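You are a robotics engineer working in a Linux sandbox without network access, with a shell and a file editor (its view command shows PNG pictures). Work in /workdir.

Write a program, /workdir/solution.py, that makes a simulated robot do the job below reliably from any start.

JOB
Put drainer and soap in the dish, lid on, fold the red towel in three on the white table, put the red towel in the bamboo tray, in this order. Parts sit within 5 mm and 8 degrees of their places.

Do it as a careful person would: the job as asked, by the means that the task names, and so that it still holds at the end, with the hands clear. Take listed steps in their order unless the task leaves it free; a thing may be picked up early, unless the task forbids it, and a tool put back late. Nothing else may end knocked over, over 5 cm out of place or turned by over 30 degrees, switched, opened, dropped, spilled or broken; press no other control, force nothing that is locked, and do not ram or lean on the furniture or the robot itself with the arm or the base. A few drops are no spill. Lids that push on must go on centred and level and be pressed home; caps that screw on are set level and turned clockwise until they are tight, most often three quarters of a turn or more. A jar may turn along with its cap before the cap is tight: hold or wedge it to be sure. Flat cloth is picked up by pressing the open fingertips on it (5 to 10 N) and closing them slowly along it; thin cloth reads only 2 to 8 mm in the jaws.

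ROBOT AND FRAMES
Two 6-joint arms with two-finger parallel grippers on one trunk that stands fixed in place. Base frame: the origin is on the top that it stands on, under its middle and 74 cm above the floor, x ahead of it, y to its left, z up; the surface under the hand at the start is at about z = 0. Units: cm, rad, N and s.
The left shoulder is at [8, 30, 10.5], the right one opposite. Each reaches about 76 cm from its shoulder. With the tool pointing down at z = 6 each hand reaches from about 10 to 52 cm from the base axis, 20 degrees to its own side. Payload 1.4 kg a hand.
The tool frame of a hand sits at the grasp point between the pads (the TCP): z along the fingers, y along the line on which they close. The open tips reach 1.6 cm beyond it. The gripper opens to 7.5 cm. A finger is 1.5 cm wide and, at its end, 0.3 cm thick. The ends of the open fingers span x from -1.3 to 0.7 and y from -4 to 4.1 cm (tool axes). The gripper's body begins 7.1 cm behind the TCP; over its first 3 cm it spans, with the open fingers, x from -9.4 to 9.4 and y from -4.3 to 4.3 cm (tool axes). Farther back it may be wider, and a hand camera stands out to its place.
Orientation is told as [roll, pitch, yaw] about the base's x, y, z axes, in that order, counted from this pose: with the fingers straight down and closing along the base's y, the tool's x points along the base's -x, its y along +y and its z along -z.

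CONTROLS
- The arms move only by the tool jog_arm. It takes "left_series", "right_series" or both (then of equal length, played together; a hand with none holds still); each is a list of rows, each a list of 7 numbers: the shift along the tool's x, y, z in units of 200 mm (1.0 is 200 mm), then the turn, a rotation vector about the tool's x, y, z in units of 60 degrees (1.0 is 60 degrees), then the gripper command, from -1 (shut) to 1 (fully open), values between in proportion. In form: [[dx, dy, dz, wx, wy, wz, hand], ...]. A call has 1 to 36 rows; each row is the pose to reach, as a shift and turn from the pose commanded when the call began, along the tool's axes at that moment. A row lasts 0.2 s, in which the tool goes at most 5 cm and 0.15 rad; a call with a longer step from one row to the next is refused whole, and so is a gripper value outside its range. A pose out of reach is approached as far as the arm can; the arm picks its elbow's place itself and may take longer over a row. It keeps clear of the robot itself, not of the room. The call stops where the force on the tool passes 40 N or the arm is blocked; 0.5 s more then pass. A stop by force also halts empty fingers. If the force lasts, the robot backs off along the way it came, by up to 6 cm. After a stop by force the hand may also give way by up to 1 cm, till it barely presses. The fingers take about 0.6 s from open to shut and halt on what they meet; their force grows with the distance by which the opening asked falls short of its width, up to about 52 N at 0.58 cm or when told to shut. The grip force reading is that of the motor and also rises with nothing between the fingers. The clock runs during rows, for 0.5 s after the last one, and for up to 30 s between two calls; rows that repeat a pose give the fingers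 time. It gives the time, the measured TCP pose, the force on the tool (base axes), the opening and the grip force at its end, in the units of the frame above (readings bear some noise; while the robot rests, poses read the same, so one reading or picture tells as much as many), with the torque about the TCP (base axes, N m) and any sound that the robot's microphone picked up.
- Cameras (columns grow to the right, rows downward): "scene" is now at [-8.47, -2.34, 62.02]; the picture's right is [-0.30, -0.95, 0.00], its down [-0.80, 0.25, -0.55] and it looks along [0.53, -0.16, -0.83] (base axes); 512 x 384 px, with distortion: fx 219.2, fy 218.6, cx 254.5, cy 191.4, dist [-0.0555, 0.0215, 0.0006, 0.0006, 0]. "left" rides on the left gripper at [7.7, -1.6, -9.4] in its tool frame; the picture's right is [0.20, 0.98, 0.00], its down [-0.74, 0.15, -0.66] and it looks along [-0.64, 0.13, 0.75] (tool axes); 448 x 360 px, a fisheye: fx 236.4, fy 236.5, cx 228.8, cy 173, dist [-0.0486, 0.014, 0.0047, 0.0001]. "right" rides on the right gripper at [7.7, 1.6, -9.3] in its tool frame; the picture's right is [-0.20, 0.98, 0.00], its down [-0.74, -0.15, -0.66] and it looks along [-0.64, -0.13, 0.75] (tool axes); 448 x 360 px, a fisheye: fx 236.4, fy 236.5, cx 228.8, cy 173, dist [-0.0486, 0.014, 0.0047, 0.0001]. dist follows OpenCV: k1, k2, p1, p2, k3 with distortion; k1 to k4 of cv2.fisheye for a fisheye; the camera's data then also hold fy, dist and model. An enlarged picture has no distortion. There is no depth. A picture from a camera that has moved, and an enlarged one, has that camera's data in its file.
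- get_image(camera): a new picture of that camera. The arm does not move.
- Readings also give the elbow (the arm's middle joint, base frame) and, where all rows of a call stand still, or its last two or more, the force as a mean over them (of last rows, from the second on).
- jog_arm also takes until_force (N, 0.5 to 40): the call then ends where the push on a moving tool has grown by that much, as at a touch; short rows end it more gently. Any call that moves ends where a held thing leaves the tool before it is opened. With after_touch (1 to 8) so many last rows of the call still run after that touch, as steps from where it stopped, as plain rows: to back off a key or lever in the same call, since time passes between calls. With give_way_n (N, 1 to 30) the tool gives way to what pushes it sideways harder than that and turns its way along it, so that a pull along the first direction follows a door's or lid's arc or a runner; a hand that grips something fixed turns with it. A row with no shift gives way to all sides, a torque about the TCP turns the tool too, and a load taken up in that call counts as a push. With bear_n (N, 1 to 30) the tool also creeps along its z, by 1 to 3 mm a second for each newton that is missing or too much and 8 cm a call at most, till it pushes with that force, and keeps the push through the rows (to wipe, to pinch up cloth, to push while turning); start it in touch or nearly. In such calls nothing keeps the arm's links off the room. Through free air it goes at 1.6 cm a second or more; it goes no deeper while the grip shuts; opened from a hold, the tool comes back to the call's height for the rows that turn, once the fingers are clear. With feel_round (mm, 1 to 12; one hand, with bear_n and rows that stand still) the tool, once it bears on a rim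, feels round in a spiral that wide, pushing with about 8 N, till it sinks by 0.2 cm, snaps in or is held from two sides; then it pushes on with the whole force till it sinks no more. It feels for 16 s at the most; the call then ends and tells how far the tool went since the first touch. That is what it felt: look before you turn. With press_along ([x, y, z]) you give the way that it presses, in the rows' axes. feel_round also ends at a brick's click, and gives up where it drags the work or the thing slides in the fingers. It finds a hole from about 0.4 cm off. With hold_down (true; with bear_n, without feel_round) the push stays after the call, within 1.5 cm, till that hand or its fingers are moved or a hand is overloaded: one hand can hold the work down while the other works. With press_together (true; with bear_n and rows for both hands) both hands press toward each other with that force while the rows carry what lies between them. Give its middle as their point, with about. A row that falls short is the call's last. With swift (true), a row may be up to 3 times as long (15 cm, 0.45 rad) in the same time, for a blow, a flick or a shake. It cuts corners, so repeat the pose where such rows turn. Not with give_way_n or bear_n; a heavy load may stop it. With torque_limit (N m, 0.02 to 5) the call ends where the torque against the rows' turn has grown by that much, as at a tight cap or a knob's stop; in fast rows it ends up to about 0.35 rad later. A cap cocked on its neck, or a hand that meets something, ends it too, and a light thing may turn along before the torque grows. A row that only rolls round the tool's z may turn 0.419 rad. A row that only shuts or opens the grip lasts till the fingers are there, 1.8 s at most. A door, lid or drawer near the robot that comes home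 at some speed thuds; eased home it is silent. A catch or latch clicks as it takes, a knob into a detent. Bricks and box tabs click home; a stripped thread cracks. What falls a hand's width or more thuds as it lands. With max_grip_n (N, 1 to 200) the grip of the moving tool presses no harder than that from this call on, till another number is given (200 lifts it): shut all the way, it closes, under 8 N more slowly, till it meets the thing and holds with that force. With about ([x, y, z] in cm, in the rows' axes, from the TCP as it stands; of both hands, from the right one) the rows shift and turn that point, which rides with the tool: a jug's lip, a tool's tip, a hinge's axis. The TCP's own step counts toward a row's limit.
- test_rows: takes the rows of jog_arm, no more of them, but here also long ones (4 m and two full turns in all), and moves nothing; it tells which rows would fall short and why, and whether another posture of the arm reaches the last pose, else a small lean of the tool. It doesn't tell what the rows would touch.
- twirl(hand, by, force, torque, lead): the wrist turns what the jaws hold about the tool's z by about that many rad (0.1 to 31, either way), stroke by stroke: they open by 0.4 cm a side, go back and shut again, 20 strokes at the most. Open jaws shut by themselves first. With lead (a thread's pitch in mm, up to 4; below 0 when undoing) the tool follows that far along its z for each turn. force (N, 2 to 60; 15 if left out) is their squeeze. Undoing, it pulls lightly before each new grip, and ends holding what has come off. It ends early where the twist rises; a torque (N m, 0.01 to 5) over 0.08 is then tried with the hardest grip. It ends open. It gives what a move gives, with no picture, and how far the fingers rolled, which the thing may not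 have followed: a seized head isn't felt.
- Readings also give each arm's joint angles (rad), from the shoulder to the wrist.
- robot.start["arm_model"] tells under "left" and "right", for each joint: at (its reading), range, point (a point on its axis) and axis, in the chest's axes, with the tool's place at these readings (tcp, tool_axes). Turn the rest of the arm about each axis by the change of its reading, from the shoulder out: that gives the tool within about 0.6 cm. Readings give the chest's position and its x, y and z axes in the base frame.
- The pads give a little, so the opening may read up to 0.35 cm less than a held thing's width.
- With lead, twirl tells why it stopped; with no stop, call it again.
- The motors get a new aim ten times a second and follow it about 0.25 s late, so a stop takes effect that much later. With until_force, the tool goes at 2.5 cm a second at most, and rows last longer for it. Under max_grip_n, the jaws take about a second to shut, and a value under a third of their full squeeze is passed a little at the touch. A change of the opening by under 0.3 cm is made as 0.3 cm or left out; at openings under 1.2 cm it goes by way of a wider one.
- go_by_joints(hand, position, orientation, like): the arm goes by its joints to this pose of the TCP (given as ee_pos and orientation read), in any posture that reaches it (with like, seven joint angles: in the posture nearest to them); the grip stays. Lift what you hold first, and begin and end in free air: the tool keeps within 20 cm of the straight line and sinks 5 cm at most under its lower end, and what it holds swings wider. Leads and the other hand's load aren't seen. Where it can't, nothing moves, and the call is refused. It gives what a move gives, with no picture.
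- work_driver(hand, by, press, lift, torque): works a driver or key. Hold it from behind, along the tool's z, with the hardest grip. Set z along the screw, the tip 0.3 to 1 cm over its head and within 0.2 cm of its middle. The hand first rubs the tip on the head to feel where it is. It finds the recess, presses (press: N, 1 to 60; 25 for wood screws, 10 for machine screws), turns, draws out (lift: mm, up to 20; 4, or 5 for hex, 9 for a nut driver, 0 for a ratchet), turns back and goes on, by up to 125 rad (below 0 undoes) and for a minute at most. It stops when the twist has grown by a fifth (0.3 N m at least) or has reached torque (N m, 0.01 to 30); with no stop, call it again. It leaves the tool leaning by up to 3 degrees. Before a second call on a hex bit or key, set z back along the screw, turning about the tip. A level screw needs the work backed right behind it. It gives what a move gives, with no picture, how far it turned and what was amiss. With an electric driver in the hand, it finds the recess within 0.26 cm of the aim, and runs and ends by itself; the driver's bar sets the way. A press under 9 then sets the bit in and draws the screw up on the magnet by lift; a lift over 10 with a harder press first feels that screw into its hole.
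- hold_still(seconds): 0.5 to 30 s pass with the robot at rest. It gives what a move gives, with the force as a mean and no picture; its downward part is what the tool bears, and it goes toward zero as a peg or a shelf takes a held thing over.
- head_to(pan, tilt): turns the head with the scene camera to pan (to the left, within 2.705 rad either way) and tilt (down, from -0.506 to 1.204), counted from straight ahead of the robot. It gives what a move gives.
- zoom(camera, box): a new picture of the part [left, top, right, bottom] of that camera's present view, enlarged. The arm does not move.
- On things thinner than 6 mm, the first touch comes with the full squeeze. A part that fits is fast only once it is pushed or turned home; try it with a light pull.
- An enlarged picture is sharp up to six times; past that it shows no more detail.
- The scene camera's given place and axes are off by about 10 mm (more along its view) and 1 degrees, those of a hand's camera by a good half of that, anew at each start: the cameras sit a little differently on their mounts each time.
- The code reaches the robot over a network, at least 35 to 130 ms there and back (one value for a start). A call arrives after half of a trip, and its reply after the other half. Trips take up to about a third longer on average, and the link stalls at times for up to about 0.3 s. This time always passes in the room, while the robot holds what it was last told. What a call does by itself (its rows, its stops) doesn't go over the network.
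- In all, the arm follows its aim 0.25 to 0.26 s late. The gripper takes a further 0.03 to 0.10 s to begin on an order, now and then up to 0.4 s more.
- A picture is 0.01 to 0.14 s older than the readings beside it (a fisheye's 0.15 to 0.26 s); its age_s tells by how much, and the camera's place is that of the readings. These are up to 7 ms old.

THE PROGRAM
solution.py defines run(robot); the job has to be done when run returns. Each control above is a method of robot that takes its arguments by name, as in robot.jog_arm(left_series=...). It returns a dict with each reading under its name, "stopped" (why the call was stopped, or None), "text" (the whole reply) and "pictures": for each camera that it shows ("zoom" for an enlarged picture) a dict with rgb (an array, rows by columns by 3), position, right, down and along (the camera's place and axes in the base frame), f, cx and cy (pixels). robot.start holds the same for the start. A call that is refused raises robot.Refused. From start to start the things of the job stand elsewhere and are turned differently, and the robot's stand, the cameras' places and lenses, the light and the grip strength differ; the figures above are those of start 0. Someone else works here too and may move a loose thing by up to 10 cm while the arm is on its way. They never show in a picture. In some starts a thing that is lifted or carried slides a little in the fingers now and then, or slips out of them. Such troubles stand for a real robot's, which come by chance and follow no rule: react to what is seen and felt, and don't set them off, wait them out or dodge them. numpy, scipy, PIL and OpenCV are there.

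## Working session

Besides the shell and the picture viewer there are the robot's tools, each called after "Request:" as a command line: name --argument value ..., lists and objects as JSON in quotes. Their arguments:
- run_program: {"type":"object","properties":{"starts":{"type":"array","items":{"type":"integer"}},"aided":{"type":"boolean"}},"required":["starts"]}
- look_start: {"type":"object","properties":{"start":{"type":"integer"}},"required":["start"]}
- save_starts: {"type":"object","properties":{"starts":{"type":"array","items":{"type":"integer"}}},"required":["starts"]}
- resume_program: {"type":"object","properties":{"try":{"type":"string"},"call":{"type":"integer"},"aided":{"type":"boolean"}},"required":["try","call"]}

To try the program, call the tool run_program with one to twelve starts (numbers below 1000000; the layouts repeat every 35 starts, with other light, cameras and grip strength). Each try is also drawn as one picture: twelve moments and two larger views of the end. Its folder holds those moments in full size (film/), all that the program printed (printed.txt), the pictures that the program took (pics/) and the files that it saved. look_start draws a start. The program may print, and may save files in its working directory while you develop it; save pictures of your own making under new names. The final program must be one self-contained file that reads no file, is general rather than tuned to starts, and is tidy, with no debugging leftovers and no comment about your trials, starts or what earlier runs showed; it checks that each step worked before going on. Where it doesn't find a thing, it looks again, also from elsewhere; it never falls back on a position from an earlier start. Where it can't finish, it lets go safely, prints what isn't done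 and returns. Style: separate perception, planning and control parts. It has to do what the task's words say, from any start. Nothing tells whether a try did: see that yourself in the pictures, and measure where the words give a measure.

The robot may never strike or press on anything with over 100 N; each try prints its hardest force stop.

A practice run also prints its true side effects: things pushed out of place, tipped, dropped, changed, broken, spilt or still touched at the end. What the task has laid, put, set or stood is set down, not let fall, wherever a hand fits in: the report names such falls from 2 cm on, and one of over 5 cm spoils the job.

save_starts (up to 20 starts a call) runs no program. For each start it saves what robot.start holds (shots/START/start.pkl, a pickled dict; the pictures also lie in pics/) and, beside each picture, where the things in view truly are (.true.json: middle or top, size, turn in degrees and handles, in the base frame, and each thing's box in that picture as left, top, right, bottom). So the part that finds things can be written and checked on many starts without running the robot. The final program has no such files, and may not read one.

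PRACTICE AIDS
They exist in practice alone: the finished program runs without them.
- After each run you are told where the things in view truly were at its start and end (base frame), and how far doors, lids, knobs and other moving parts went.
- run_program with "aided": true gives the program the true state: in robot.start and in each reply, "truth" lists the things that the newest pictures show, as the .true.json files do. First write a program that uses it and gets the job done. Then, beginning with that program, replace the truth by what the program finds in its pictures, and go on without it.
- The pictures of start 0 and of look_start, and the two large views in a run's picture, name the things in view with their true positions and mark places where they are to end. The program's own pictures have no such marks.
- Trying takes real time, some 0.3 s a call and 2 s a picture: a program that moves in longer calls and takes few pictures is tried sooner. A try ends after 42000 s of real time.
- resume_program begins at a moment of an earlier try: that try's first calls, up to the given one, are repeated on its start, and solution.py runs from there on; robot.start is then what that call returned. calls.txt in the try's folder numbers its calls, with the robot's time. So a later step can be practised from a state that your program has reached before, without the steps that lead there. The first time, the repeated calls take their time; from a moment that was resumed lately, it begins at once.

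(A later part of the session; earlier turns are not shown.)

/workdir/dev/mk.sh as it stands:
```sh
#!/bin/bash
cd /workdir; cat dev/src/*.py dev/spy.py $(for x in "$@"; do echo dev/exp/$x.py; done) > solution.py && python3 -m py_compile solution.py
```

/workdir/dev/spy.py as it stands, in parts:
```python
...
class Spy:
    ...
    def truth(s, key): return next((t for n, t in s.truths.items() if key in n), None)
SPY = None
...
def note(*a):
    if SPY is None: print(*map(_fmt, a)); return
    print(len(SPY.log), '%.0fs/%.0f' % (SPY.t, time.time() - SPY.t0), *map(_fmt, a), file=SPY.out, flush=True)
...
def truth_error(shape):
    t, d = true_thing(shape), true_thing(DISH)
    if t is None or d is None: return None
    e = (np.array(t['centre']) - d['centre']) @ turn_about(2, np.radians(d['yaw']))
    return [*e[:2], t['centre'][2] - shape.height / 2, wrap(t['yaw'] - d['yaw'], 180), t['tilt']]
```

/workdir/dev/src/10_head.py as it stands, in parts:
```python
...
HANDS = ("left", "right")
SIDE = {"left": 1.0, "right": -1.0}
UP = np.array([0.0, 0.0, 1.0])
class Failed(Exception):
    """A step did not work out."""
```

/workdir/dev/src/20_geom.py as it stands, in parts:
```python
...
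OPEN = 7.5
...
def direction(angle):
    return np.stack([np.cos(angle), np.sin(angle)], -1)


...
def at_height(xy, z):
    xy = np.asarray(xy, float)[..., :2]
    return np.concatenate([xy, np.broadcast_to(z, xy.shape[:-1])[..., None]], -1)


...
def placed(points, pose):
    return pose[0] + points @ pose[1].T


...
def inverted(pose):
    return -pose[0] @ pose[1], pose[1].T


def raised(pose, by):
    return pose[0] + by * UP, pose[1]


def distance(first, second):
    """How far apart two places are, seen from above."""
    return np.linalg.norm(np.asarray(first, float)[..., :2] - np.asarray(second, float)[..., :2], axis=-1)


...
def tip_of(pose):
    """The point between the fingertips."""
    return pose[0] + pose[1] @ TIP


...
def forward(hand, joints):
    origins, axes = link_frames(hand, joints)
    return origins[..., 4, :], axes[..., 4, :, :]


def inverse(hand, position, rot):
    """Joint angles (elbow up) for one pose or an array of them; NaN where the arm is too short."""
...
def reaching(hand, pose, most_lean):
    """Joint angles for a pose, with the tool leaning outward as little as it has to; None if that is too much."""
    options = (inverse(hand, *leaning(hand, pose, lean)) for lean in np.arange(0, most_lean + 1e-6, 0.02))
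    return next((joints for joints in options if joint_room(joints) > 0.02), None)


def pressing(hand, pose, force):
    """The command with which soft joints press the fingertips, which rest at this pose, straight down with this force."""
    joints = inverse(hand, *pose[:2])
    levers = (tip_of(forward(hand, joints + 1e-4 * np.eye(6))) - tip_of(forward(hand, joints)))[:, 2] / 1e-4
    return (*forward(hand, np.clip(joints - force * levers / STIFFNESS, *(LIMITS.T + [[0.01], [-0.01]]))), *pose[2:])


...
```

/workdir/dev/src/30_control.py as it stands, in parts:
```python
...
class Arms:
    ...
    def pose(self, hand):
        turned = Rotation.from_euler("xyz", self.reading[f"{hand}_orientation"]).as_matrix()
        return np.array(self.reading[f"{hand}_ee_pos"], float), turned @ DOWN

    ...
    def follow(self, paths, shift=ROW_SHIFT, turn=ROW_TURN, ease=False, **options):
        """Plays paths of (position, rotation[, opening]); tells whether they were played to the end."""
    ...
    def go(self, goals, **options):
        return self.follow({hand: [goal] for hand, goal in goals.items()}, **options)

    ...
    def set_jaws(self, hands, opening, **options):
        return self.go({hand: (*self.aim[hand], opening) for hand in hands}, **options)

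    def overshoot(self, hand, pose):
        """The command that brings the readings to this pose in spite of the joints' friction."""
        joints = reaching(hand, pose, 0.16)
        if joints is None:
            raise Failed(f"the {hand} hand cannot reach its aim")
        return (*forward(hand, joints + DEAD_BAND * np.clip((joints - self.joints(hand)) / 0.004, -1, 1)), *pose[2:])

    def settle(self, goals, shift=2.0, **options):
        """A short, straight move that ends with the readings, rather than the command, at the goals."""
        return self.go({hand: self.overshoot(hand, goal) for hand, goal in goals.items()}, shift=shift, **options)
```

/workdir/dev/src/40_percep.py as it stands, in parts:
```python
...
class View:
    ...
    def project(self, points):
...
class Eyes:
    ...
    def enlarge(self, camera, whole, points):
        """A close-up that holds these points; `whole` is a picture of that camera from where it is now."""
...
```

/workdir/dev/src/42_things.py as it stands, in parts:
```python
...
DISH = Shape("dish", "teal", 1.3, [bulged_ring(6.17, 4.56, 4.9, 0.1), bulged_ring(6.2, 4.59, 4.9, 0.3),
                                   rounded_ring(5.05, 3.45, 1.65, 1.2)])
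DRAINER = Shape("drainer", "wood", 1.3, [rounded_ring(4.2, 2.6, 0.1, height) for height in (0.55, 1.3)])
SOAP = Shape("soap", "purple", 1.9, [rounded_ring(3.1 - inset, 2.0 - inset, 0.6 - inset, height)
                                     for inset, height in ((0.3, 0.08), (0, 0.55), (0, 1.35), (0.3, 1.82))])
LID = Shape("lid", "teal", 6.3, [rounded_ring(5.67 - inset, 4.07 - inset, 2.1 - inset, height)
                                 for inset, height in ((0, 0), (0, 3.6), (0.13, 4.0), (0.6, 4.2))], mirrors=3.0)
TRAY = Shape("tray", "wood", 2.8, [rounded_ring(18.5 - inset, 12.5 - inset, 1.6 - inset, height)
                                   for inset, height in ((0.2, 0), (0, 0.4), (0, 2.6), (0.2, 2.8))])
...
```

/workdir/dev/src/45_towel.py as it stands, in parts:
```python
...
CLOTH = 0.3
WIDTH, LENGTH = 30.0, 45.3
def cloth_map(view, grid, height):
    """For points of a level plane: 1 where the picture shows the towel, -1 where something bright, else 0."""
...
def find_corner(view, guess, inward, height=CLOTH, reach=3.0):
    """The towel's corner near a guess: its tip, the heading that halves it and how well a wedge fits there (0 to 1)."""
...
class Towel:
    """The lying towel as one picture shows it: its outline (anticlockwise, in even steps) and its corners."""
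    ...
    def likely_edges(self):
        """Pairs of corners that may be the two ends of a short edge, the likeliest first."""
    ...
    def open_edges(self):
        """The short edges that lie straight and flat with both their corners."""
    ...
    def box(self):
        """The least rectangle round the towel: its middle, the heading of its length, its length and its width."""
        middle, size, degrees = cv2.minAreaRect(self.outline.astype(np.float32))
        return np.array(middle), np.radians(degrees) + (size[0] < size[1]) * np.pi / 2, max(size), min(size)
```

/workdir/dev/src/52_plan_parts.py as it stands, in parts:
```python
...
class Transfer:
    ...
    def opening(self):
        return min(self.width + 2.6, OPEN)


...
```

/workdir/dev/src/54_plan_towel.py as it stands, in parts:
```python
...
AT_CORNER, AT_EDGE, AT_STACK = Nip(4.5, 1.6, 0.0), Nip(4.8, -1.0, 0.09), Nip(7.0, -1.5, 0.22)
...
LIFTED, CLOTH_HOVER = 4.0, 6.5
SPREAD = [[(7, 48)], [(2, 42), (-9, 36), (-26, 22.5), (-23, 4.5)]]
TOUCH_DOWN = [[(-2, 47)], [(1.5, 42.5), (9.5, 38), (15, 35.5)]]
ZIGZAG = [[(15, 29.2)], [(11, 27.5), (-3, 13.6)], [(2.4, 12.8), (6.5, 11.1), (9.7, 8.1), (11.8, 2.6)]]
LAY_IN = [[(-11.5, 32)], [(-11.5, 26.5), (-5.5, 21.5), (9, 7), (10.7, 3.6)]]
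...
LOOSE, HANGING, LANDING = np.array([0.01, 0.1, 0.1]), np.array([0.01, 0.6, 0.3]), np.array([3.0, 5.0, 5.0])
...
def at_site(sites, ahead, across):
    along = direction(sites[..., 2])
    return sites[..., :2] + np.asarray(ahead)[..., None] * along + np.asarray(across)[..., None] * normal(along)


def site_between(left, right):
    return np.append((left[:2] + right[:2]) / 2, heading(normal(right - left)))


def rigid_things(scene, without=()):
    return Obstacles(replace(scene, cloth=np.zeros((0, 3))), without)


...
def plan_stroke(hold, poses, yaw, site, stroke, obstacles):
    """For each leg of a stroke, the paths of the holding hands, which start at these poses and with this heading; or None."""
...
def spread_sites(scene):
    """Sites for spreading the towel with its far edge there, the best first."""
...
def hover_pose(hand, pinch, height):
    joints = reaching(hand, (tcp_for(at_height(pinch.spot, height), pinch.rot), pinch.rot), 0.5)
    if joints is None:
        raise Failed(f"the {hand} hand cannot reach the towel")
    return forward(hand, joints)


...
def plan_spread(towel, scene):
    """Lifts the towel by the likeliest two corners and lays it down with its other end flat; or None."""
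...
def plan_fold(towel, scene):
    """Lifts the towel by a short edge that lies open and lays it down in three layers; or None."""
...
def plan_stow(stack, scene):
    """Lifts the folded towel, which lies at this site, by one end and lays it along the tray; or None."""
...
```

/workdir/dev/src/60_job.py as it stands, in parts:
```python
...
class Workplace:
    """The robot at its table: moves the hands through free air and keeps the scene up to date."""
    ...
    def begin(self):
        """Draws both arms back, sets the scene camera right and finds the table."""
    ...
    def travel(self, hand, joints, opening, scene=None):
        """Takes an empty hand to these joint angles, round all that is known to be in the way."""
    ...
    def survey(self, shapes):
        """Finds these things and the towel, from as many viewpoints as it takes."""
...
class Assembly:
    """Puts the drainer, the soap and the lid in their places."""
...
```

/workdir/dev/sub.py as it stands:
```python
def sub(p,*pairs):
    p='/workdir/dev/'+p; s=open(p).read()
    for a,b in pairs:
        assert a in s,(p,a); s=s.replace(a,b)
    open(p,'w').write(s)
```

View /workdir/dev/t.png

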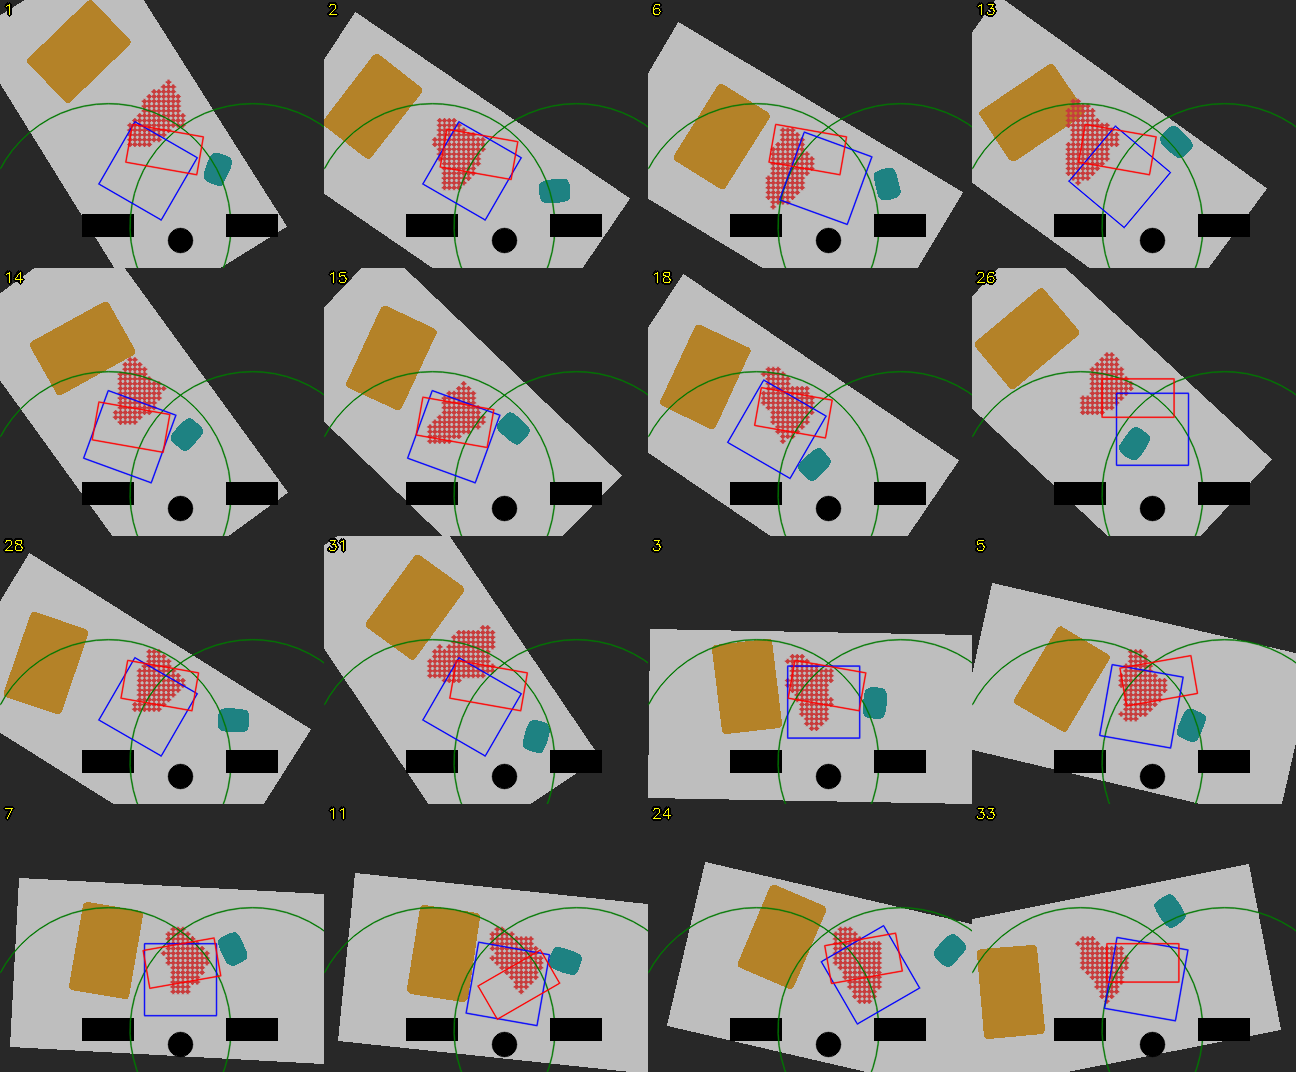

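```bash
cd /workdir && cat > dev/src/62_job_towel.py <<'EOF'


# ======================================================================================================================
# The job: the towel
# ======================================================================================================================

class Folding:
    """Spreads the towel, folds it in three and lays it in the tray."""

    PRESS = 10.0
    THINNEST = 0.15

    def __init__(self, workplace):
        self.place, self.arms, self.eyes, self.scene = workplace, workplace.arms, workplace.eyes, workplace.scene
        self.hold, self.yaw = None, 0.0

    def run(self):
        """Looks at the towel and does whatever it needs next, until it lies folded in the tray."""
        folded = False
        for _ in range(6):
            towel = self.look()
            if towel.outside(self.scene.poses[TRAY]) < 0.3:
                return
            try:
                if folded and towel.is_stack():
                    self.stow(towel)
                    continue
                move, folded = plan_fold(towel, self.scene), False
                if move:
                    self.fold(move)
                    folded = True
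                else:
                    self.spread(towel)
            except Failed as reason:
                note('failed', reason)
                self.let_go()
        raise Failed("the towel does not lie folded in the tray")

    def look(self):
        self.place.survey((TRAY, DISH, LID))
        if len(self.scene.cloth) < 10:
            raise Failed("the towel is nowhere to be seen")
        middle = (self.scene.cloth.min(0) + self.scene.cloth.max(0)) / 2
        view = self.eyes.enlarge("scene", self.eyes.look("scene"), middle + (self.scene.cloth - middle) * 1.35)
        towel = Towel(view, middle)
        keep_towel(view, towel)
        return towel

    def spread(self, towel):
        move = plan_spread(towel, self.scene)
        if move is None:
            raise Failed("the towel's corners are out of reach")
        self.take(move)
        self.stroke(move.site, SPREAD)
        self.release(0.0)

    def fold(self, move):
        """Lets the hanging towel's lower edge settle on the table, then lays the rest to and fro over it."""
        self.take(move)
        for _ in range(3):
            self.stroke(move.site, TOUCH_DOWN, ZIGZAG)
            marks = at_height(at_site(move.site, np.array([-12, -12, 12, 12]), np.array([-21, 21, -21, 21])), 0.0)
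            edge = lower_edge(self.eyes.enlarge("scene", self.eyes.look("scene"), marks), move.site)
            if edge is not None:
                self.stroke(edge, ZIGZAG)
                return self.release(0.5)
        raise Failed("the towel's lower edge does not lie straight")

    def stow(self, towel):
        middle, yaw, length, _ = towel.box()
        move = plan_stow(np.array([*middle, yaw, length]), self.scene)
        if move is None:
            raise Failed("the tray is out of reach")
        self.take(move)
        self.stroke(move.site, LAY_IN)
        self.release(0.5, 6.0)

    def take(self, move):
        """Pinches the cloth up with each hand; a hand that comes up empty tries again."""
        pinches = dict(move.pinches)
        for hand, pinch in pinches.items():
            note('pinch', hand, pinch.spot, np.arccos(-pinch.rot[2, 2]), pinch.cost)
            self.place.travel(hand, inverse(hand, *hover_pose(hand, pinch, CLOTH_HOVER)), OPEN)
        self.hold, self.yaw = move.hold, move.yaw
        for _ in range(3):
            self.arms.settle({hand: (*hover_pose(hand, pinch, 3.0), pinch.nip.opening) for hand, pinch in pinches.items()})
            pinches = {hand: self.aimed(hand, pinch) for hand, pinch in pinches.items()}
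            self.arms.follow({hand: self.way_down(hand, pinch) for hand, pinch in pinches.items()}, shift=1.2, max_grip_n=200)
            note('pressed', {hand: (tip_of(self.arms.pose(hand)) - at_height(pinch.spot, 0), self.arms.reading[hand + '_wrist_force']) for hand, pinch in pinches.items()})
            keep_hands(self.eyes, pinches, 'pressed')
            self.arms.set_jaws(pinches, 0.0)
            self.arms.follow({hand: [hover_pose(hand, pinch, height) for height in (1.0, LIFTED)] for hand, pinch in pinches.items()}, shift=2.5)
            note('lifted', {hand: self.arms.width(hand) for hand in pinches})
            keep_hands(self.eyes, pinches, 'lifted')
            pinches = {hand: pinch for hand, pinch in pinches.items() if self.arms.width(hand) < self.THINNEST}
            if not pinches:
                return
        raise Failed("the fingers get no hold of the towel")

    def aimed(self, hand, pinch):
        """The pinch, moved to where the hand's own camera shows its place on the cloth."""
        view = self.eyes.look(hand)
        if pinch.nip is AT_STACK:
            tip, score = find_end(view, pinch.corner)
        else:
            tip, _, score = find_corner(view, pinch.corner.tip, pinch.corner.inward)
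        note('aimed', hand, tip - pinch.corner.tip, score)
        if score < 0.45:
            raise Failed("the towel is not where it was seen")
        if score < 0.75:
            return pinch
        return replace(pinch, corner=replace(pinch.corner, tip=tip), spot=pinch.spot + tip - pinch.corner.tip)

    def way_down(self, hand, pinch):
        above = self.arms.overshoot(hand, hover_pose(hand, pinch, 1.5))
        touching = forward(hand, reaching(hand, raised(above, CLOTH - 1.5), 0.5))
        return [above, above, touching, pressing(hand, touching, self.PRESS)]

    def stroke(self, site, legs, later=()):
        """Plays the legs of a stroke at a site, in postures from which the later ones can follow."""
        paths = plan_stroke(self.hold, self.arms.aim, self.yaw, site, [*legs, *later], rigid_things(self.scene))
        if paths is None:
            raise Failed("the arms cannot lay the towel there")
        self.yaw = site[2]
        for leg in paths[:len(legs)]:
            played = self.arms.follow(leg, shift=4.0, ease=True)
            keep_scene(self.eyes, site, 'leg')
            if not played or min(map(self.arms.width, leg)) < self.THINNEST:
                raise Failed("the towel has slipped or caught")

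    def release(self, ahead, opening=5.0):
        """Opens the fingers while moving on by this share of the opening, so that none drags the cloth back, and lifts them."""
        hands, self.hold = list(self.hold.grips), None
        step = at_height(ahead * opening * direction(self.yaw), 0.0)
        poses = {hand: [(self.arms.aim[hand][0] + step * share + height * UP, self.arms.aim[hand][1])
                        for share, height in ((0.1, 0), (0.45, 0), (0.8, 0), (1, 0), (1, 0), (1, 0), (1, 2.4), (1, 4.8), (1, 7))] for hand in hands}
        self.arms.follow({hand: [(*within_reach(hand, pose), opening) for pose in path] for hand, path in poses.items()})
        keep_hands(self.eyes, hands, 'released')

    def let_go(self):
        """After a mishap: lays down whatever the fingers still hold, as flat as it will go."""
        if self.hold is None:
            return
        if max(tip_of(self.arms.pose(hand))[2] for hand in self.hold.grips) > 8:
            self.hold = replace(self.hold, hanging=LOOSE, landing=LOOSE)
            for site in spread_sites(self.scene)[::25]:
                paths = plan_stroke(self.hold, self.arms.aim, self.yaw, site, SPREAD, rigid_things(self.scene))
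                if paths and all(self.arms.follow(leg, shift=4.0, ease=True) for leg in paths):
                    break
        self.release(0.0)
EOF
python3 - <<'EOF'
import sys; sys.path.insert(0,'/workdir/dev')
from sub import sub
sub('src/20_geom.py',('''def pressing(''','''def within_reach(hand, pose):
    """The pose with the tool leaning outward as far as it has to."""
    joints = reaching(hand, pose, 0.6)
    return pose if joints is None else forward(hand, joints)


def pressing('''))
sub('src/45_towel.py',('''        return np.array(middle), np.radians(degrees) + (size[0] < size[1]) * np.pi / 2, max(size), min(size)
''','''        return np.array(middle), np.radians(degrees) + (size[0] < size[1]) * np.pi / 2, max(size), min(size)

    def is_stack(self):
        _, _, length, width = self.box()
        return abs(length - WIDTH - 1) < 3.5 and abs(width - LENGTH / 3 - 2) < 3.5 and self.area > 0.83 * length * width

    def outside(self, tray):
        """The share of the towel that lies outside the tray."""
        local = placed(at_height(self.inside, 0.0), inverted(tray))[:, :2]
        return np.any(np.abs(local) > TRAY.half, 1).mean()


def find_end(view, end, reach=3.0):
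    """The middle of the folded towel's end in a hand's picture, and how clearly it shows (0 to 1)."""
    ahead, across = np.meshgrid(np.arange(-reach - 1, reach + 1.01, 0.1), np.arange(-7, 7.1, 0.5))
    signs = cloth_map(view, at_site(np.append(end.tip, end.inward + np.pi), ahead, across), 0.5)
    profile = signs.sum(0) / (np.abs(signs).sum(0) + 1)
    fall = np.convolve(profile, np.append(-np.ones(10), np.ones(10)) / 20, "valid")
    return end.tip - (ahead[0, 10 + fall.argmax()] - 0.05) * direction(end.inward), fall.max()


def lower_edge(view, site):
    """The site of the edge that trails on the table under the hanging towel, or None if it does not lie straight."""
    found = [find_corner(view, at_site(site, 0, SIDE[hand] * WIDTH / 2), site[2] - SIDE[hand] * np.pi / 4, reach=7.0) for hand in HANDS]
    (left, _, left_score), (right, _, right_score) = found
    note('lower edge', site, site_between(left, right), distance(left, right), left_score, right_score)
    straight = min(left_score, right_score) > 0.78 and abs(distance(left, right) - WIDTH + 0.5) < 2.2
    return site_between(left, right) if straight else None
'''))
s=open('/workdir/dev/spy.py').read()
s+='''def _u8(view): return np.ascontiguousarray((np.clip(view.rgb, 0, 1) * 255).astype(np.uint8)[..., ::-1])
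def _save(tag, im): cv2.imwrite(f'{len(SPY.log):03d}_{tag}.jpg', im, [cv2.IMWRITE_JPEG_QUALITY, 85])
def towel_truth(tag):
    t = SPY.truth('towel')
    if t: note('T', tag, np.round(t['own_corners'], 1), t['lies_open'], t['top_z'])
def keep_towel(view, towel):
    im = _u8(view)
    for c in towel.corners:
        p = view.project(at_height(c.tip - 1.5 * direction(c.inward), 0.3)).astype(int); cv2.putText(im, '%d' % (c.quality * 100), (int(p[0]) - 8, int(p[1]) + 4), 0, 0.5, (255, 0, 0), 1)
    for e in towel.likely_edges()[:1]: cv2.polylines(im, [view.project(at_height([c.tip for c in e], 0.3)).astype(np.int32)], False, (0, 255, 255), 1, cv2.LINE_AA)
    _save('towel', im); note('towel', towel.box(), towel.area, len(towel.open_edges()), towel.is_stack()); towel_truth('look')
def keep_hands(eyes, hands, tag):
    for h in hands: _save(f'{tag}_{h}', _u8(eyes.look(h)))
def keep_scene(eyes, site, tag):
    if not hasattr(keep_scene, 'whole'): keep_scene.whole = eyes.look('scene')
    P = [at_height(at_site(site, a, b), 0) for a in (-15, 15) for b in (-18, 18)] + [eyes.arms.pose(h)[0] for h in HANDS if eyes.arms.opening[h] < 1]
    _save(tag, _u8(eyes.enlarge('scene', keep_scene.whole, np.array(P)))); towel_truth(tag)
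'''
open('/workdir/dev/spy.py','w').write(s)
EOF
cat > dev/exp/p2.py <<'EOF'
@guarded
def run(robot):
    place=Workplace(robot); place.begin(); place.survey((TRAY, DISH, LID, SOAP, DRAINER)); Assembly(place).run()
    note('PARTS', [truth_error(s) for s in Assembly.ORDER])
    Folding(place).run()
    note('DONE')
EOF
dev/mk.sh p2; grep -n "steps / 4" -B8 -A3 dev/src/54_plan_towel.py | head -5
```

```text
129-    last = np.array([*tips.mean(0)[:2], yaw, distance(tips[0], tips[-1]) / 2, tips[:, 2].mean()])
130-    legs = []
131-    for marks in stroke:
132-        stations = [last] + [np.array([*at_site(site, ahead, 0), site[2], hold.half, height]) for ahead, height in marks]
133-        if stations[1][4] > last[4] + 20:
```

```bash
cd /workdir && wc -l dev/src/* && cat dev/mk.sh dev/exp/p2.py
```

```text
    23 dev/src/10_head.py
   235 dev/src/20_geom.py
   116 dev/src/30_control.py
   279 dev/src/40_percep.py
   183 dev/src/42_things.py
   120 dev/src/44_scene.py
   148 dev/src/45_towel.py
    90 dev/src/50_plan.py
   178 dev/src/52_plan_parts.py
   311 dev/src/54_plan_towel.py
   251 dev/src/60_job.py
   150 dev/src/62_job_towel.py
  2084 total
#!/bin/bash
cd /workdir; cat dev/src/*.py dev/spy.py $(for x in "$@"; do echo dev/exp/$x.py; done) > solution.py && python3 -m py_compile solution.py
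@guarded
def run(robot):
    place=Workplace(robot); place.begin(); place.survey((TRAY, DISH, LID, SOAP, DRAINER)); Assembly(place).run()
    note('PARTS', [truth_error(s) for s in Assembly.ORDER])
    Folding(place).run()
    note('DONE')
```

```bash
cd /workdir && cat dev/src/10_head.py dev/src/20_geom.py dev/src/30_control.py
```

```text
"""Assemble the soap dish, fold the towel in three and lay it in the tray.

Lengths are in cm and angles in rad, in the robot's base frame. A pose is a pair (position, rotation matrix).
The file has five parts: geometry, control, perception, planning and the job itself.
"""
import itertools
from dataclasses import dataclass, field, replace

import cv2
import numpy as np
from scipy import ndimage
from scipy.optimize import least_squares
from scipy.spatial.transform import Rotation

HANDS = ("left", "right")
SIDE = {"left": 1.0, "right": -1.0}
UP = np.array([0.0, 0.0, 1.0])


class Failed(Exception):
    """A step did not work out."""


# ======================================================================================================================
# Geometry and the model of the arms
# ======================================================================================================================

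DOWN = np.diag([-1.0, 1.0, -1.0])
OPEN = 7.5
TIP = np.array([0.1, 0.0, 1.6])
SHOULDER_HEIGHT, SHOULDER_OUT = 10.48, 2.0
UPPER_ARM, FOREARM, WRIST, ELBOW_BEND = 26.4, 25.23, 7.4, 0.2403
WRIST_TO_TCP = np.array([4.41, 0.0, 16.63])
LIMITS = np.array([[-2.58, 3.02], [-1.536, 2.059], [0.5, 3.054], [-1.536, 1.536], [0.035, 3.107], [-2.059, 2.059]])
DEAD_BAND = np.array([0.006, 0.013, 0.010, 0.011, 0.002, 0.006])
STIFFNESS = np.array([8000.0, 8000.0, 8000.0, 1000.0, 1000.0, 1000.0])
PARKED = np.array([0.0, -0.62, 1.42, 1.0, np.pi / 2, 0.0])
LOOKOUT = np.array([0.0, 0.1, 1.25, 1.5, np.pi / 2, 0.0])
POLE_RADIUS = 2.2

# Spheres that cover an arm: link (0 base, 1 upper arm, 2 forearm, 3 wrist, 4 tool), place in its frame, radius.
ARM_SPHERES = np.array([
    [0, 0, 0, 2, 6], [0, 0, 0, 6, 5.9], [0, 1.9, 0, 9.1, 5.9], [0, 0, 7, 0, 3], [0, 1.3, -7.7, 1.1, 4.7],
    [1, 0, 0, 5.5, 4.8], [1, 0, 0, 14, 3.6], [1, 0, 0, 21, 4.4], [1, 0, 0, 26.4, 5],
    [2, -3, -1.5, 6, 4.3], [2, -2.1, 0.5, 12, 3], [2, -2, 0.5, 17, 2.8], [2, -1.8, 0.5, 22, 2.6],
    [3, -0.6, -1, -0.4, 3.5], [3, -0.6, -1, 5.6, 3], [3, -7.4, 0, 7.2, 3.1],
    [4, -4.4, 0, -14.3, 3.2], [4, -4.4, 0, -10, 3.2], [4, -8.4, 4, -8.5, 2], [4, -8.4, -4, -8.5, 2],
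    [4, -0.8, 3.3, -8.3, 1.9], [4, -0.8, -3.3, -8.3, 1.9], [4, 3.5, -0.8, -10.5, 1.3], [4, 7.9, -1.7, -10.5, 2.2]])
LINK = ARM_SPHERES[:, 0].astype(int)
RADII = ARM_SPHERES[:, 4]
OWN_BODY = np.flatnonzero((LINK == 0) | ((LINK == 1) & (ARM_SPHERES[:, 3] < 18)))
OWN_HAND = np.flatnonzero(LINK >= 3)


def turn_about(axis, angle):
    """Rotation matrices about a base axis (0, 1, 2) for an angle or an array of them."""
    angle = np.asarray(angle, float)
    first, second = (axis + 1) % 3, (axis + 2) % 3
    out = np.zeros(angle.shape + (3, 3))
    out[..., axis, axis] = 1.0
    out[..., first, first] = out[..., second, second] = np.cos(angle)
    out[..., second, first] = np.sin(angle)
    out[..., first, second] = -np.sin(angle)
    return out


def rotation_vector(rot):
    return Rotation.from_matrix(rot).as_rotvec()


def rotation_matrix(vector):
    return Rotation.from_rotvec(vector).as_matrix()


def unit(vector):
    return np.asarray(vector, float) / np.linalg.norm(vector, axis=-1, keepdims=True)


def heading(vector):
    return np.arctan2(vector[..., 1], vector[..., 0])


def direction(angle):
    return np.stack([np.cos(angle), np.sin(angle)], -1)


def normal(vector):
    """A plane vector turned left by a right angle."""
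    return np.stack([-vector[..., 1], vector[..., 0]], -1)


def wrap(angle, period=2 * np.pi):
    return (angle + period / 2) % period - period / 2


def at_height(xy, z):
    xy = np.asarray(xy, float)[..., :2]
    return np.concatenate([xy, np.broadcast_to(z, xy.shape[:-1])[..., None]], -1)


def tool_axes(yaw, tilt=0.0, toward=None):
    """The fingers down and turned by yaw, then swung up by tilt so that they point to the heading `toward`."""
    toward = yaw if toward is None else toward
    return turn_about(2, toward) @ turn_about(1, -np.asarray(tilt)) @ turn_about(2, np.asarray(yaw) - toward) @ DOWN


def standing(xy, yaw, height=0.0):
    return at_height(xy, height), turn_about(2, yaw)


def yaw_of(pose):
    return heading(pose[1][..., 0])


def placed(points, pose):
    return pose[0] + points @ pose[1].T


def compose(outer, inner):
    return placed(inner[0], outer), outer[1] @ inner[1]


def inverted(pose):
    return -pose[0] @ pose[1], pose[1].T


def raised(pose, by):
    return pose[0] + by * UP, pose[1]


def distance(first, second):
    """How far apart two places are, seen from above."""
    return np.linalg.norm(np.asarray(first, float)[..., :2] - np.asarray(second, float)[..., :2], axis=-1)


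def square_grid(centre, half, step):
    line = np.arange(-half, half + step / 2, step)
    return np.asarray(centre, float)[:2] + np.stack(np.meshgrid(line, line), -1)


def blend(first, second, share):
    """The pose that lies this share of the way from the first to the second."""
    turn = rotation_vector(first[1].T @ second[1])
    return first[0] + (second[0] - first[0]) * share, first[1] @ rotation_matrix(turn * share)


def tip_of(pose):
    """The point between the fingertips."""
    return pose[0] + pose[1] @ TIP


def tcp_for(tip, rot):
    return np.asarray(tip, float) - rot @ TIP


def arm_base(hand):
    return np.array([6.0, 30.0 * SIDE[hand], 0.0])


def bearing(hand, point):
    return heading(np.asarray(point, float)[..., :2] - arm_base(hand)[:2])


def link_frames(hand, joints):
    """Origins and axes of the five links, the tool last, for one set of joint angles or an array of them."""
    q = np.moveaxis(np.asarray(joints, float), -1, 0)
    base = turn_about(2, -SIDE[hand] * q[0])
    upper = base @ turn_about(1, q[1])
    fore = base @ turn_about(1, q[1] + q[2] - ELBOW_BEND)
    wrist = base @ turn_about(1, q[1] + q[2] + q[3])
    tool = wrist @ turn_about(0, -SIDE[hand] * (q[4] - np.pi / 2)) @ turn_about(2, -SIDE[hand] * q[5])
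    shoulder = arm_base(hand) + SHOULDER_HEIGHT * UP + SHOULDER_OUT * base[..., 0]
    elbow = shoulder + UPPER_ARM * upper[..., 2]
    hinge = elbow + FOREARM * fore[..., 2]
    tcp = hinge + WRIST * wrist[..., 2] + tool @ WRIST_TO_TCP
    origins = np.stack([np.broadcast_to(arm_base(hand), tcp.shape), shoulder, elbow, hinge, tcp], -2)
    return origins, np.stack([base, upper, fore, wrist, tool], -3)


def forward(hand, joints):
    origins, axes = link_frames(hand, joints)
    return origins[..., 4, :], axes[..., 4, :, :]


def inverse(hand, position, rot):
    """Joint angles (elbow up) for one pose or an array of them; NaN where the arm is too short."""
    wrist = position - rot @ WRIST_TO_TCP - arm_base(hand) - SHOULDER_HEIGHT * UP
    azimuth = heading(wrist)
    local = turn_about(2, -azimuth) @ rot
    pitch = np.arctan2(local[..., 0, 2], local[..., 2, 2]) % (2 * np.pi)
    sideways = -np.arcsin(np.clip(local[..., 1, 2], -1, 1))
    roll = np.arctan2(local[..., 1, 0], local[..., 1, 1])
    out = np.hypot(wrist[..., 0], wrist[..., 1]) - SHOULDER_OUT - WRIST * np.sin(pitch)
    up = wrist[..., 2] - WRIST * np.cos(pitch)
    cosine = (out ** 2 + up ** 2 - UPPER_ARM ** 2 - FOREARM ** 2) / (2 * UPPER_ARM * FOREARM)
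    cosine = np.where(np.abs(cosine) <= 1, cosine, np.nan)
    elbow = np.arccos(cosine)
    shoulder = np.arctan2(out, up) - np.arctan2(FOREARM * np.sin(elbow), UPPER_ARM + FOREARM * cosine)
    return np.stack([-SIDE[hand] * azimuth, shoulder, elbow + ELBOW_BEND, pitch - shoulder - elbow - ELBOW_BEND,
                     np.pi / 2 - SIDE[hand] * sideways, -SIDE[hand] * roll], -1)


def joint_room(joints):
    """How far the joints are from their nearest end; negative where the pose is out of reach."""
    return np.nan_to_num(np.minimum(joints - LIMITS[:, 0], LIMITS[:, 1] - joints).min(-1), nan=-1.0)


def leaning(hand, pose, by):
    """The pose with the fingers swung outward, away from the arm's base."""
    return pose[0], rotation_matrix(-by * at_height(normal(direction(bearing(hand, pose[0]))), 0.0)) @ pose[1]


def reaching(hand, pose, most_lean):
    """Joint angles for a pose, with the tool leaning outward as little as it has to; None if that is too much."""
    options = (inverse(hand, *leaning(hand, pose, lean)) for lean in np.arange(0, most_lean + 1e-6, 0.02))
    return next((joints for joints in options if joint_room(joints) > 0.02), None)


def within_reach(hand, pose):
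    """The pose with the tool leaning outward as far as it has to."""
    joints = reaching(hand, pose, 0.6)
    return pose if joints is None else forward(hand, joints)


def pressing(hand, pose, force):
    """The command with which soft joints press the fingertips, which rest at this pose, straight down with this force."""
    joints = inverse(hand, *pose[:2])
    levers = (tip_of(forward(hand, joints + 1e-4 * np.eye(6))) - tip_of(forward(hand, joints)))[:, 2] / 1e-4
    return (*forward(hand, np.clip(joints - force * levers / STIFFNESS, *(LIMITS.T + [[0.01], [-0.01]]))), *pose[2:])


def arm_spheres(hand, joints, opening=0.0):
    """Centres and radii of spheres that cover the arm; the last eight are the fingers, the very last two their tips."""
    origins, axes = link_frames(hand, np.nan_to_num(joints))
    half = opening / 2
    fingers = np.array([[x, side * (half + y), z, radius] for x, y, z, radius in
                        ((-2.6, 1.0, -5.5, 1.7), (-1.5, 0.7, -3.0, 1.3), (-0.7, 0.4, -0.8, 1.0), (-0.3, 0.1, 0.9, 0.7))
                        for side in (-1, 1)])
    places = np.vstack([ARM_SPHERES[:, 1:4] * [1, SIDE[hand], 1], fingers[:, :3]])
    links = np.append(LINK, [4] * len(fingers))
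    centres = origins[..., links, :] + np.einsum("...kab,kb->...ka", axes[..., links, :, :], places)
    return centres, np.append(RADII, fingers[:, 3])


def sphere_gap(first, second):
    apart = np.linalg.norm(first[0][..., :, None, :] - second[0][..., None, :, :], axis=-1)
    return (apart - first[1][:, None] - second[1]).min((-1, -2))


def own_gap(spheres):
    """The least gap between an arm's hand and its own base, and between the arm and the camera pole."""
    centres, radii = spheres
    hand = np.append(OWN_HAND, np.arange(len(RADII), len(radii)))
    to_base = sphere_gap((centres[..., hand, :], radii[hand]), (centres[..., OWN_BODY, :], radii[OWN_BODY]))
    pole = np.where(centres[..., 2] - radii < 4, 5.0, POLE_RADIUS)
    return np.minimum(to_base, (np.hypot(centres[..., 0], centres[..., 1]) - radii - pole).min(-1))


# ======================================================================================================================
# Control
# ======================================================================================================================

class Arms:
    """Moves the arms along paths of poses and keeps track of the pose and opening that each one was last told."""

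    ROWS, ROW_SHIFT, ROW_TURN = 36, 4.9, 0.147
    SWING = np.array([0.7, 1, 1, 1, 1, 0.7])

    def __init__(self, robot):
        self.robot = robot
        self.reading = robot.start
        self.aim = {hand: self.pose(hand) for hand in HANDS}
        self.opening = {hand: OPEN if self.width(hand) > 1 else 0.0 for hand in HANDS}

    def pose(self, hand):
        turned = Rotation.from_euler("xyz", self.reading[f"{hand}_orientation"]).as_matrix()
        return np.array(self.reading[f"{hand}_ee_pos"], float), turned @ DOWN

    def joints(self, hand):
        return np.delete(self.reading[f"{hand}_joint angles"], 2)

    def width(self, hand):
        return self.reading[f"{hand}_width"]

    def call(self, control, **arguments):
        reply = getattr(self.robot, control)(**arguments)
        if "left_ee_pos" in reply:
            self.reading = reply
        return reply

    def steps(self, paths, shift, turn):
        """Cuts paths of equal length into rows that both hands can play together."""
        rows = {hand: [] for hand in paths}
        last = {hand: (*self.aim[hand], self.opening[hand]) for hand in paths}
        for points in zip(*paths.values()):
            goals = {hand: (np.asarray(p[0], float), p[1], p[2] if len(p) > 2 else last[hand][2])
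                     for hand, p in zip(paths, points)}
            count = max(max(np.linalg.norm(goal[0] - last[hand][0]) / shift,
                            np.linalg.norm(rotation_vector(last[hand][1].T @ goal[1])) / turn, 1)
                        for hand, goal in goals.items())
            count = int(np.ceil(count))
            for hand, goal in goals.items():
                rows[hand] += [(*blend(last[hand], goal, (k + 1) / count), goal[2]) for k in range(count)]
            last = goals
        return rows

    def eased(self, hand, rows):
        """The rows with a start and a stop that take one swing of the hanging towel, and so don't set it swinging."""
        rows = [(*self.aim[hand], rows[0][2])] + rows
        progress = np.cumsum(np.convolve(np.ones(len(rows) - 1), self.SWING / self.SWING.sum()))
        index = np.minimum(progress.astype(int), len(rows) - 2)
        return [(*blend(rows[k], rows[k + 1], share), rows[k + 1][2]) for k, share in zip(index, progress - index)]

    def follow(self, paths, shift=ROW_SHIFT, turn=ROW_TURN, ease=False, **options):
        """Plays paths of (position, rotation[, opening]); tells whether they were played to the end."""
        rows = self.steps(paths, shift, turn)
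        if ease:
            rows = {hand: self.eased(hand, series) for hand, series in rows.items()}
        for first in range(0, len(next(iter(rows.values()))), self.ROWS):
            chunk = {hand: series[first:first + self.ROWS] for hand, series in rows.items()}
            before = {hand: self.joints(hand) for hand in chunk}
            series = {f"{hand}_series": [self.encode(hand, *row) for row in chunk[hand]] for hand in chunk}
            reply = self.call("jog_arm", **series, **options)
            cut_short = bool(reply["stopped"]) or "out of reach" in reply["text"]
            for hand in chunk:
                if not cut_short:
                    self.aim[hand], self.opening[hand] = chunk[hand][-1][:2], chunk[hand][-1][2]
                elif "on the row's line" in (reply["stopped"] or ""):
                    self.rest_on_path(hand, [(*self.aim[hand], self.opening[hand])] + chunk[hand])
                else:
                    self.opening[hand] = chunk[hand][0][2]
                    self.resync(hand, before[hand])
            if cut_short:
                return False
        return True

    def encode(self, hand, position, rot, opening):
        start, axes = self.aim[hand]
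        row = [*(axes.T @ (position - start) / 20), *(rotation_vector(axes.T @ rot) / (np.pi / 3)),
               np.clip(2 * opening / OPEN - 1, -1, 1)]
        return [float(value) for value in row]

    def rest_on_path(self, hand, rows):
        """After a touch the command lies on the path, as far along as the tool got."""
        points = [(*blend(a, b, share), b[2]) for a, b in zip(rows, rows[1:]) for share in np.linspace(0, 1, 8)]
        nearest = min(points, key=lambda point: np.linalg.norm(point[0] - self.pose(hand)[0]))
        self.aim[hand], self.opening[hand] = nearest[:2], nearest[2]

    def resync(self, hand, earlier_joints):
        """Works out the command from the readings: a joint trails it by its friction, the way that it last moved."""
        joints = self.joints(hand)
        self.aim[hand] = forward(hand, joints + DEAD_BAND * np.clip((joints - earlier_joints) / 0.01, -1, 1))

    def go(self, goals, **options):
        return self.follow({hand: [goal] for hand, goal in goals.items()}, **options)

    def shift(self, hand, by, **options):
        return self.go({hand: (self.aim[hand][0] + by, self.aim[hand][1])}, **options)

    def set_jaws(self, hands, opening, **options):
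        return self.go({hand: (*self.aim[hand], opening) for hand in hands}, **options)

    def overshoot(self, hand, pose):
        """The command that brings the readings to this pose in spite of the joints' friction."""
        joints = reaching(hand, pose, 0.16)
        if joints is None:
            raise Failed(f"the {hand} hand cannot reach its aim")
        return (*forward(hand, joints + DEAD_BAND * np.clip((joints - self.joints(hand)) / 0.004, -1, 1)), *pose[2:])

    def settle(self, goals, shift=2.0, **options):
        """A short, straight move that ends with the readings, rather than the command, at the goals."""
        return self.go({hand: self.overshoot(hand, goal) for hand, goal in goals.items()}, shift=shift, **options)
```

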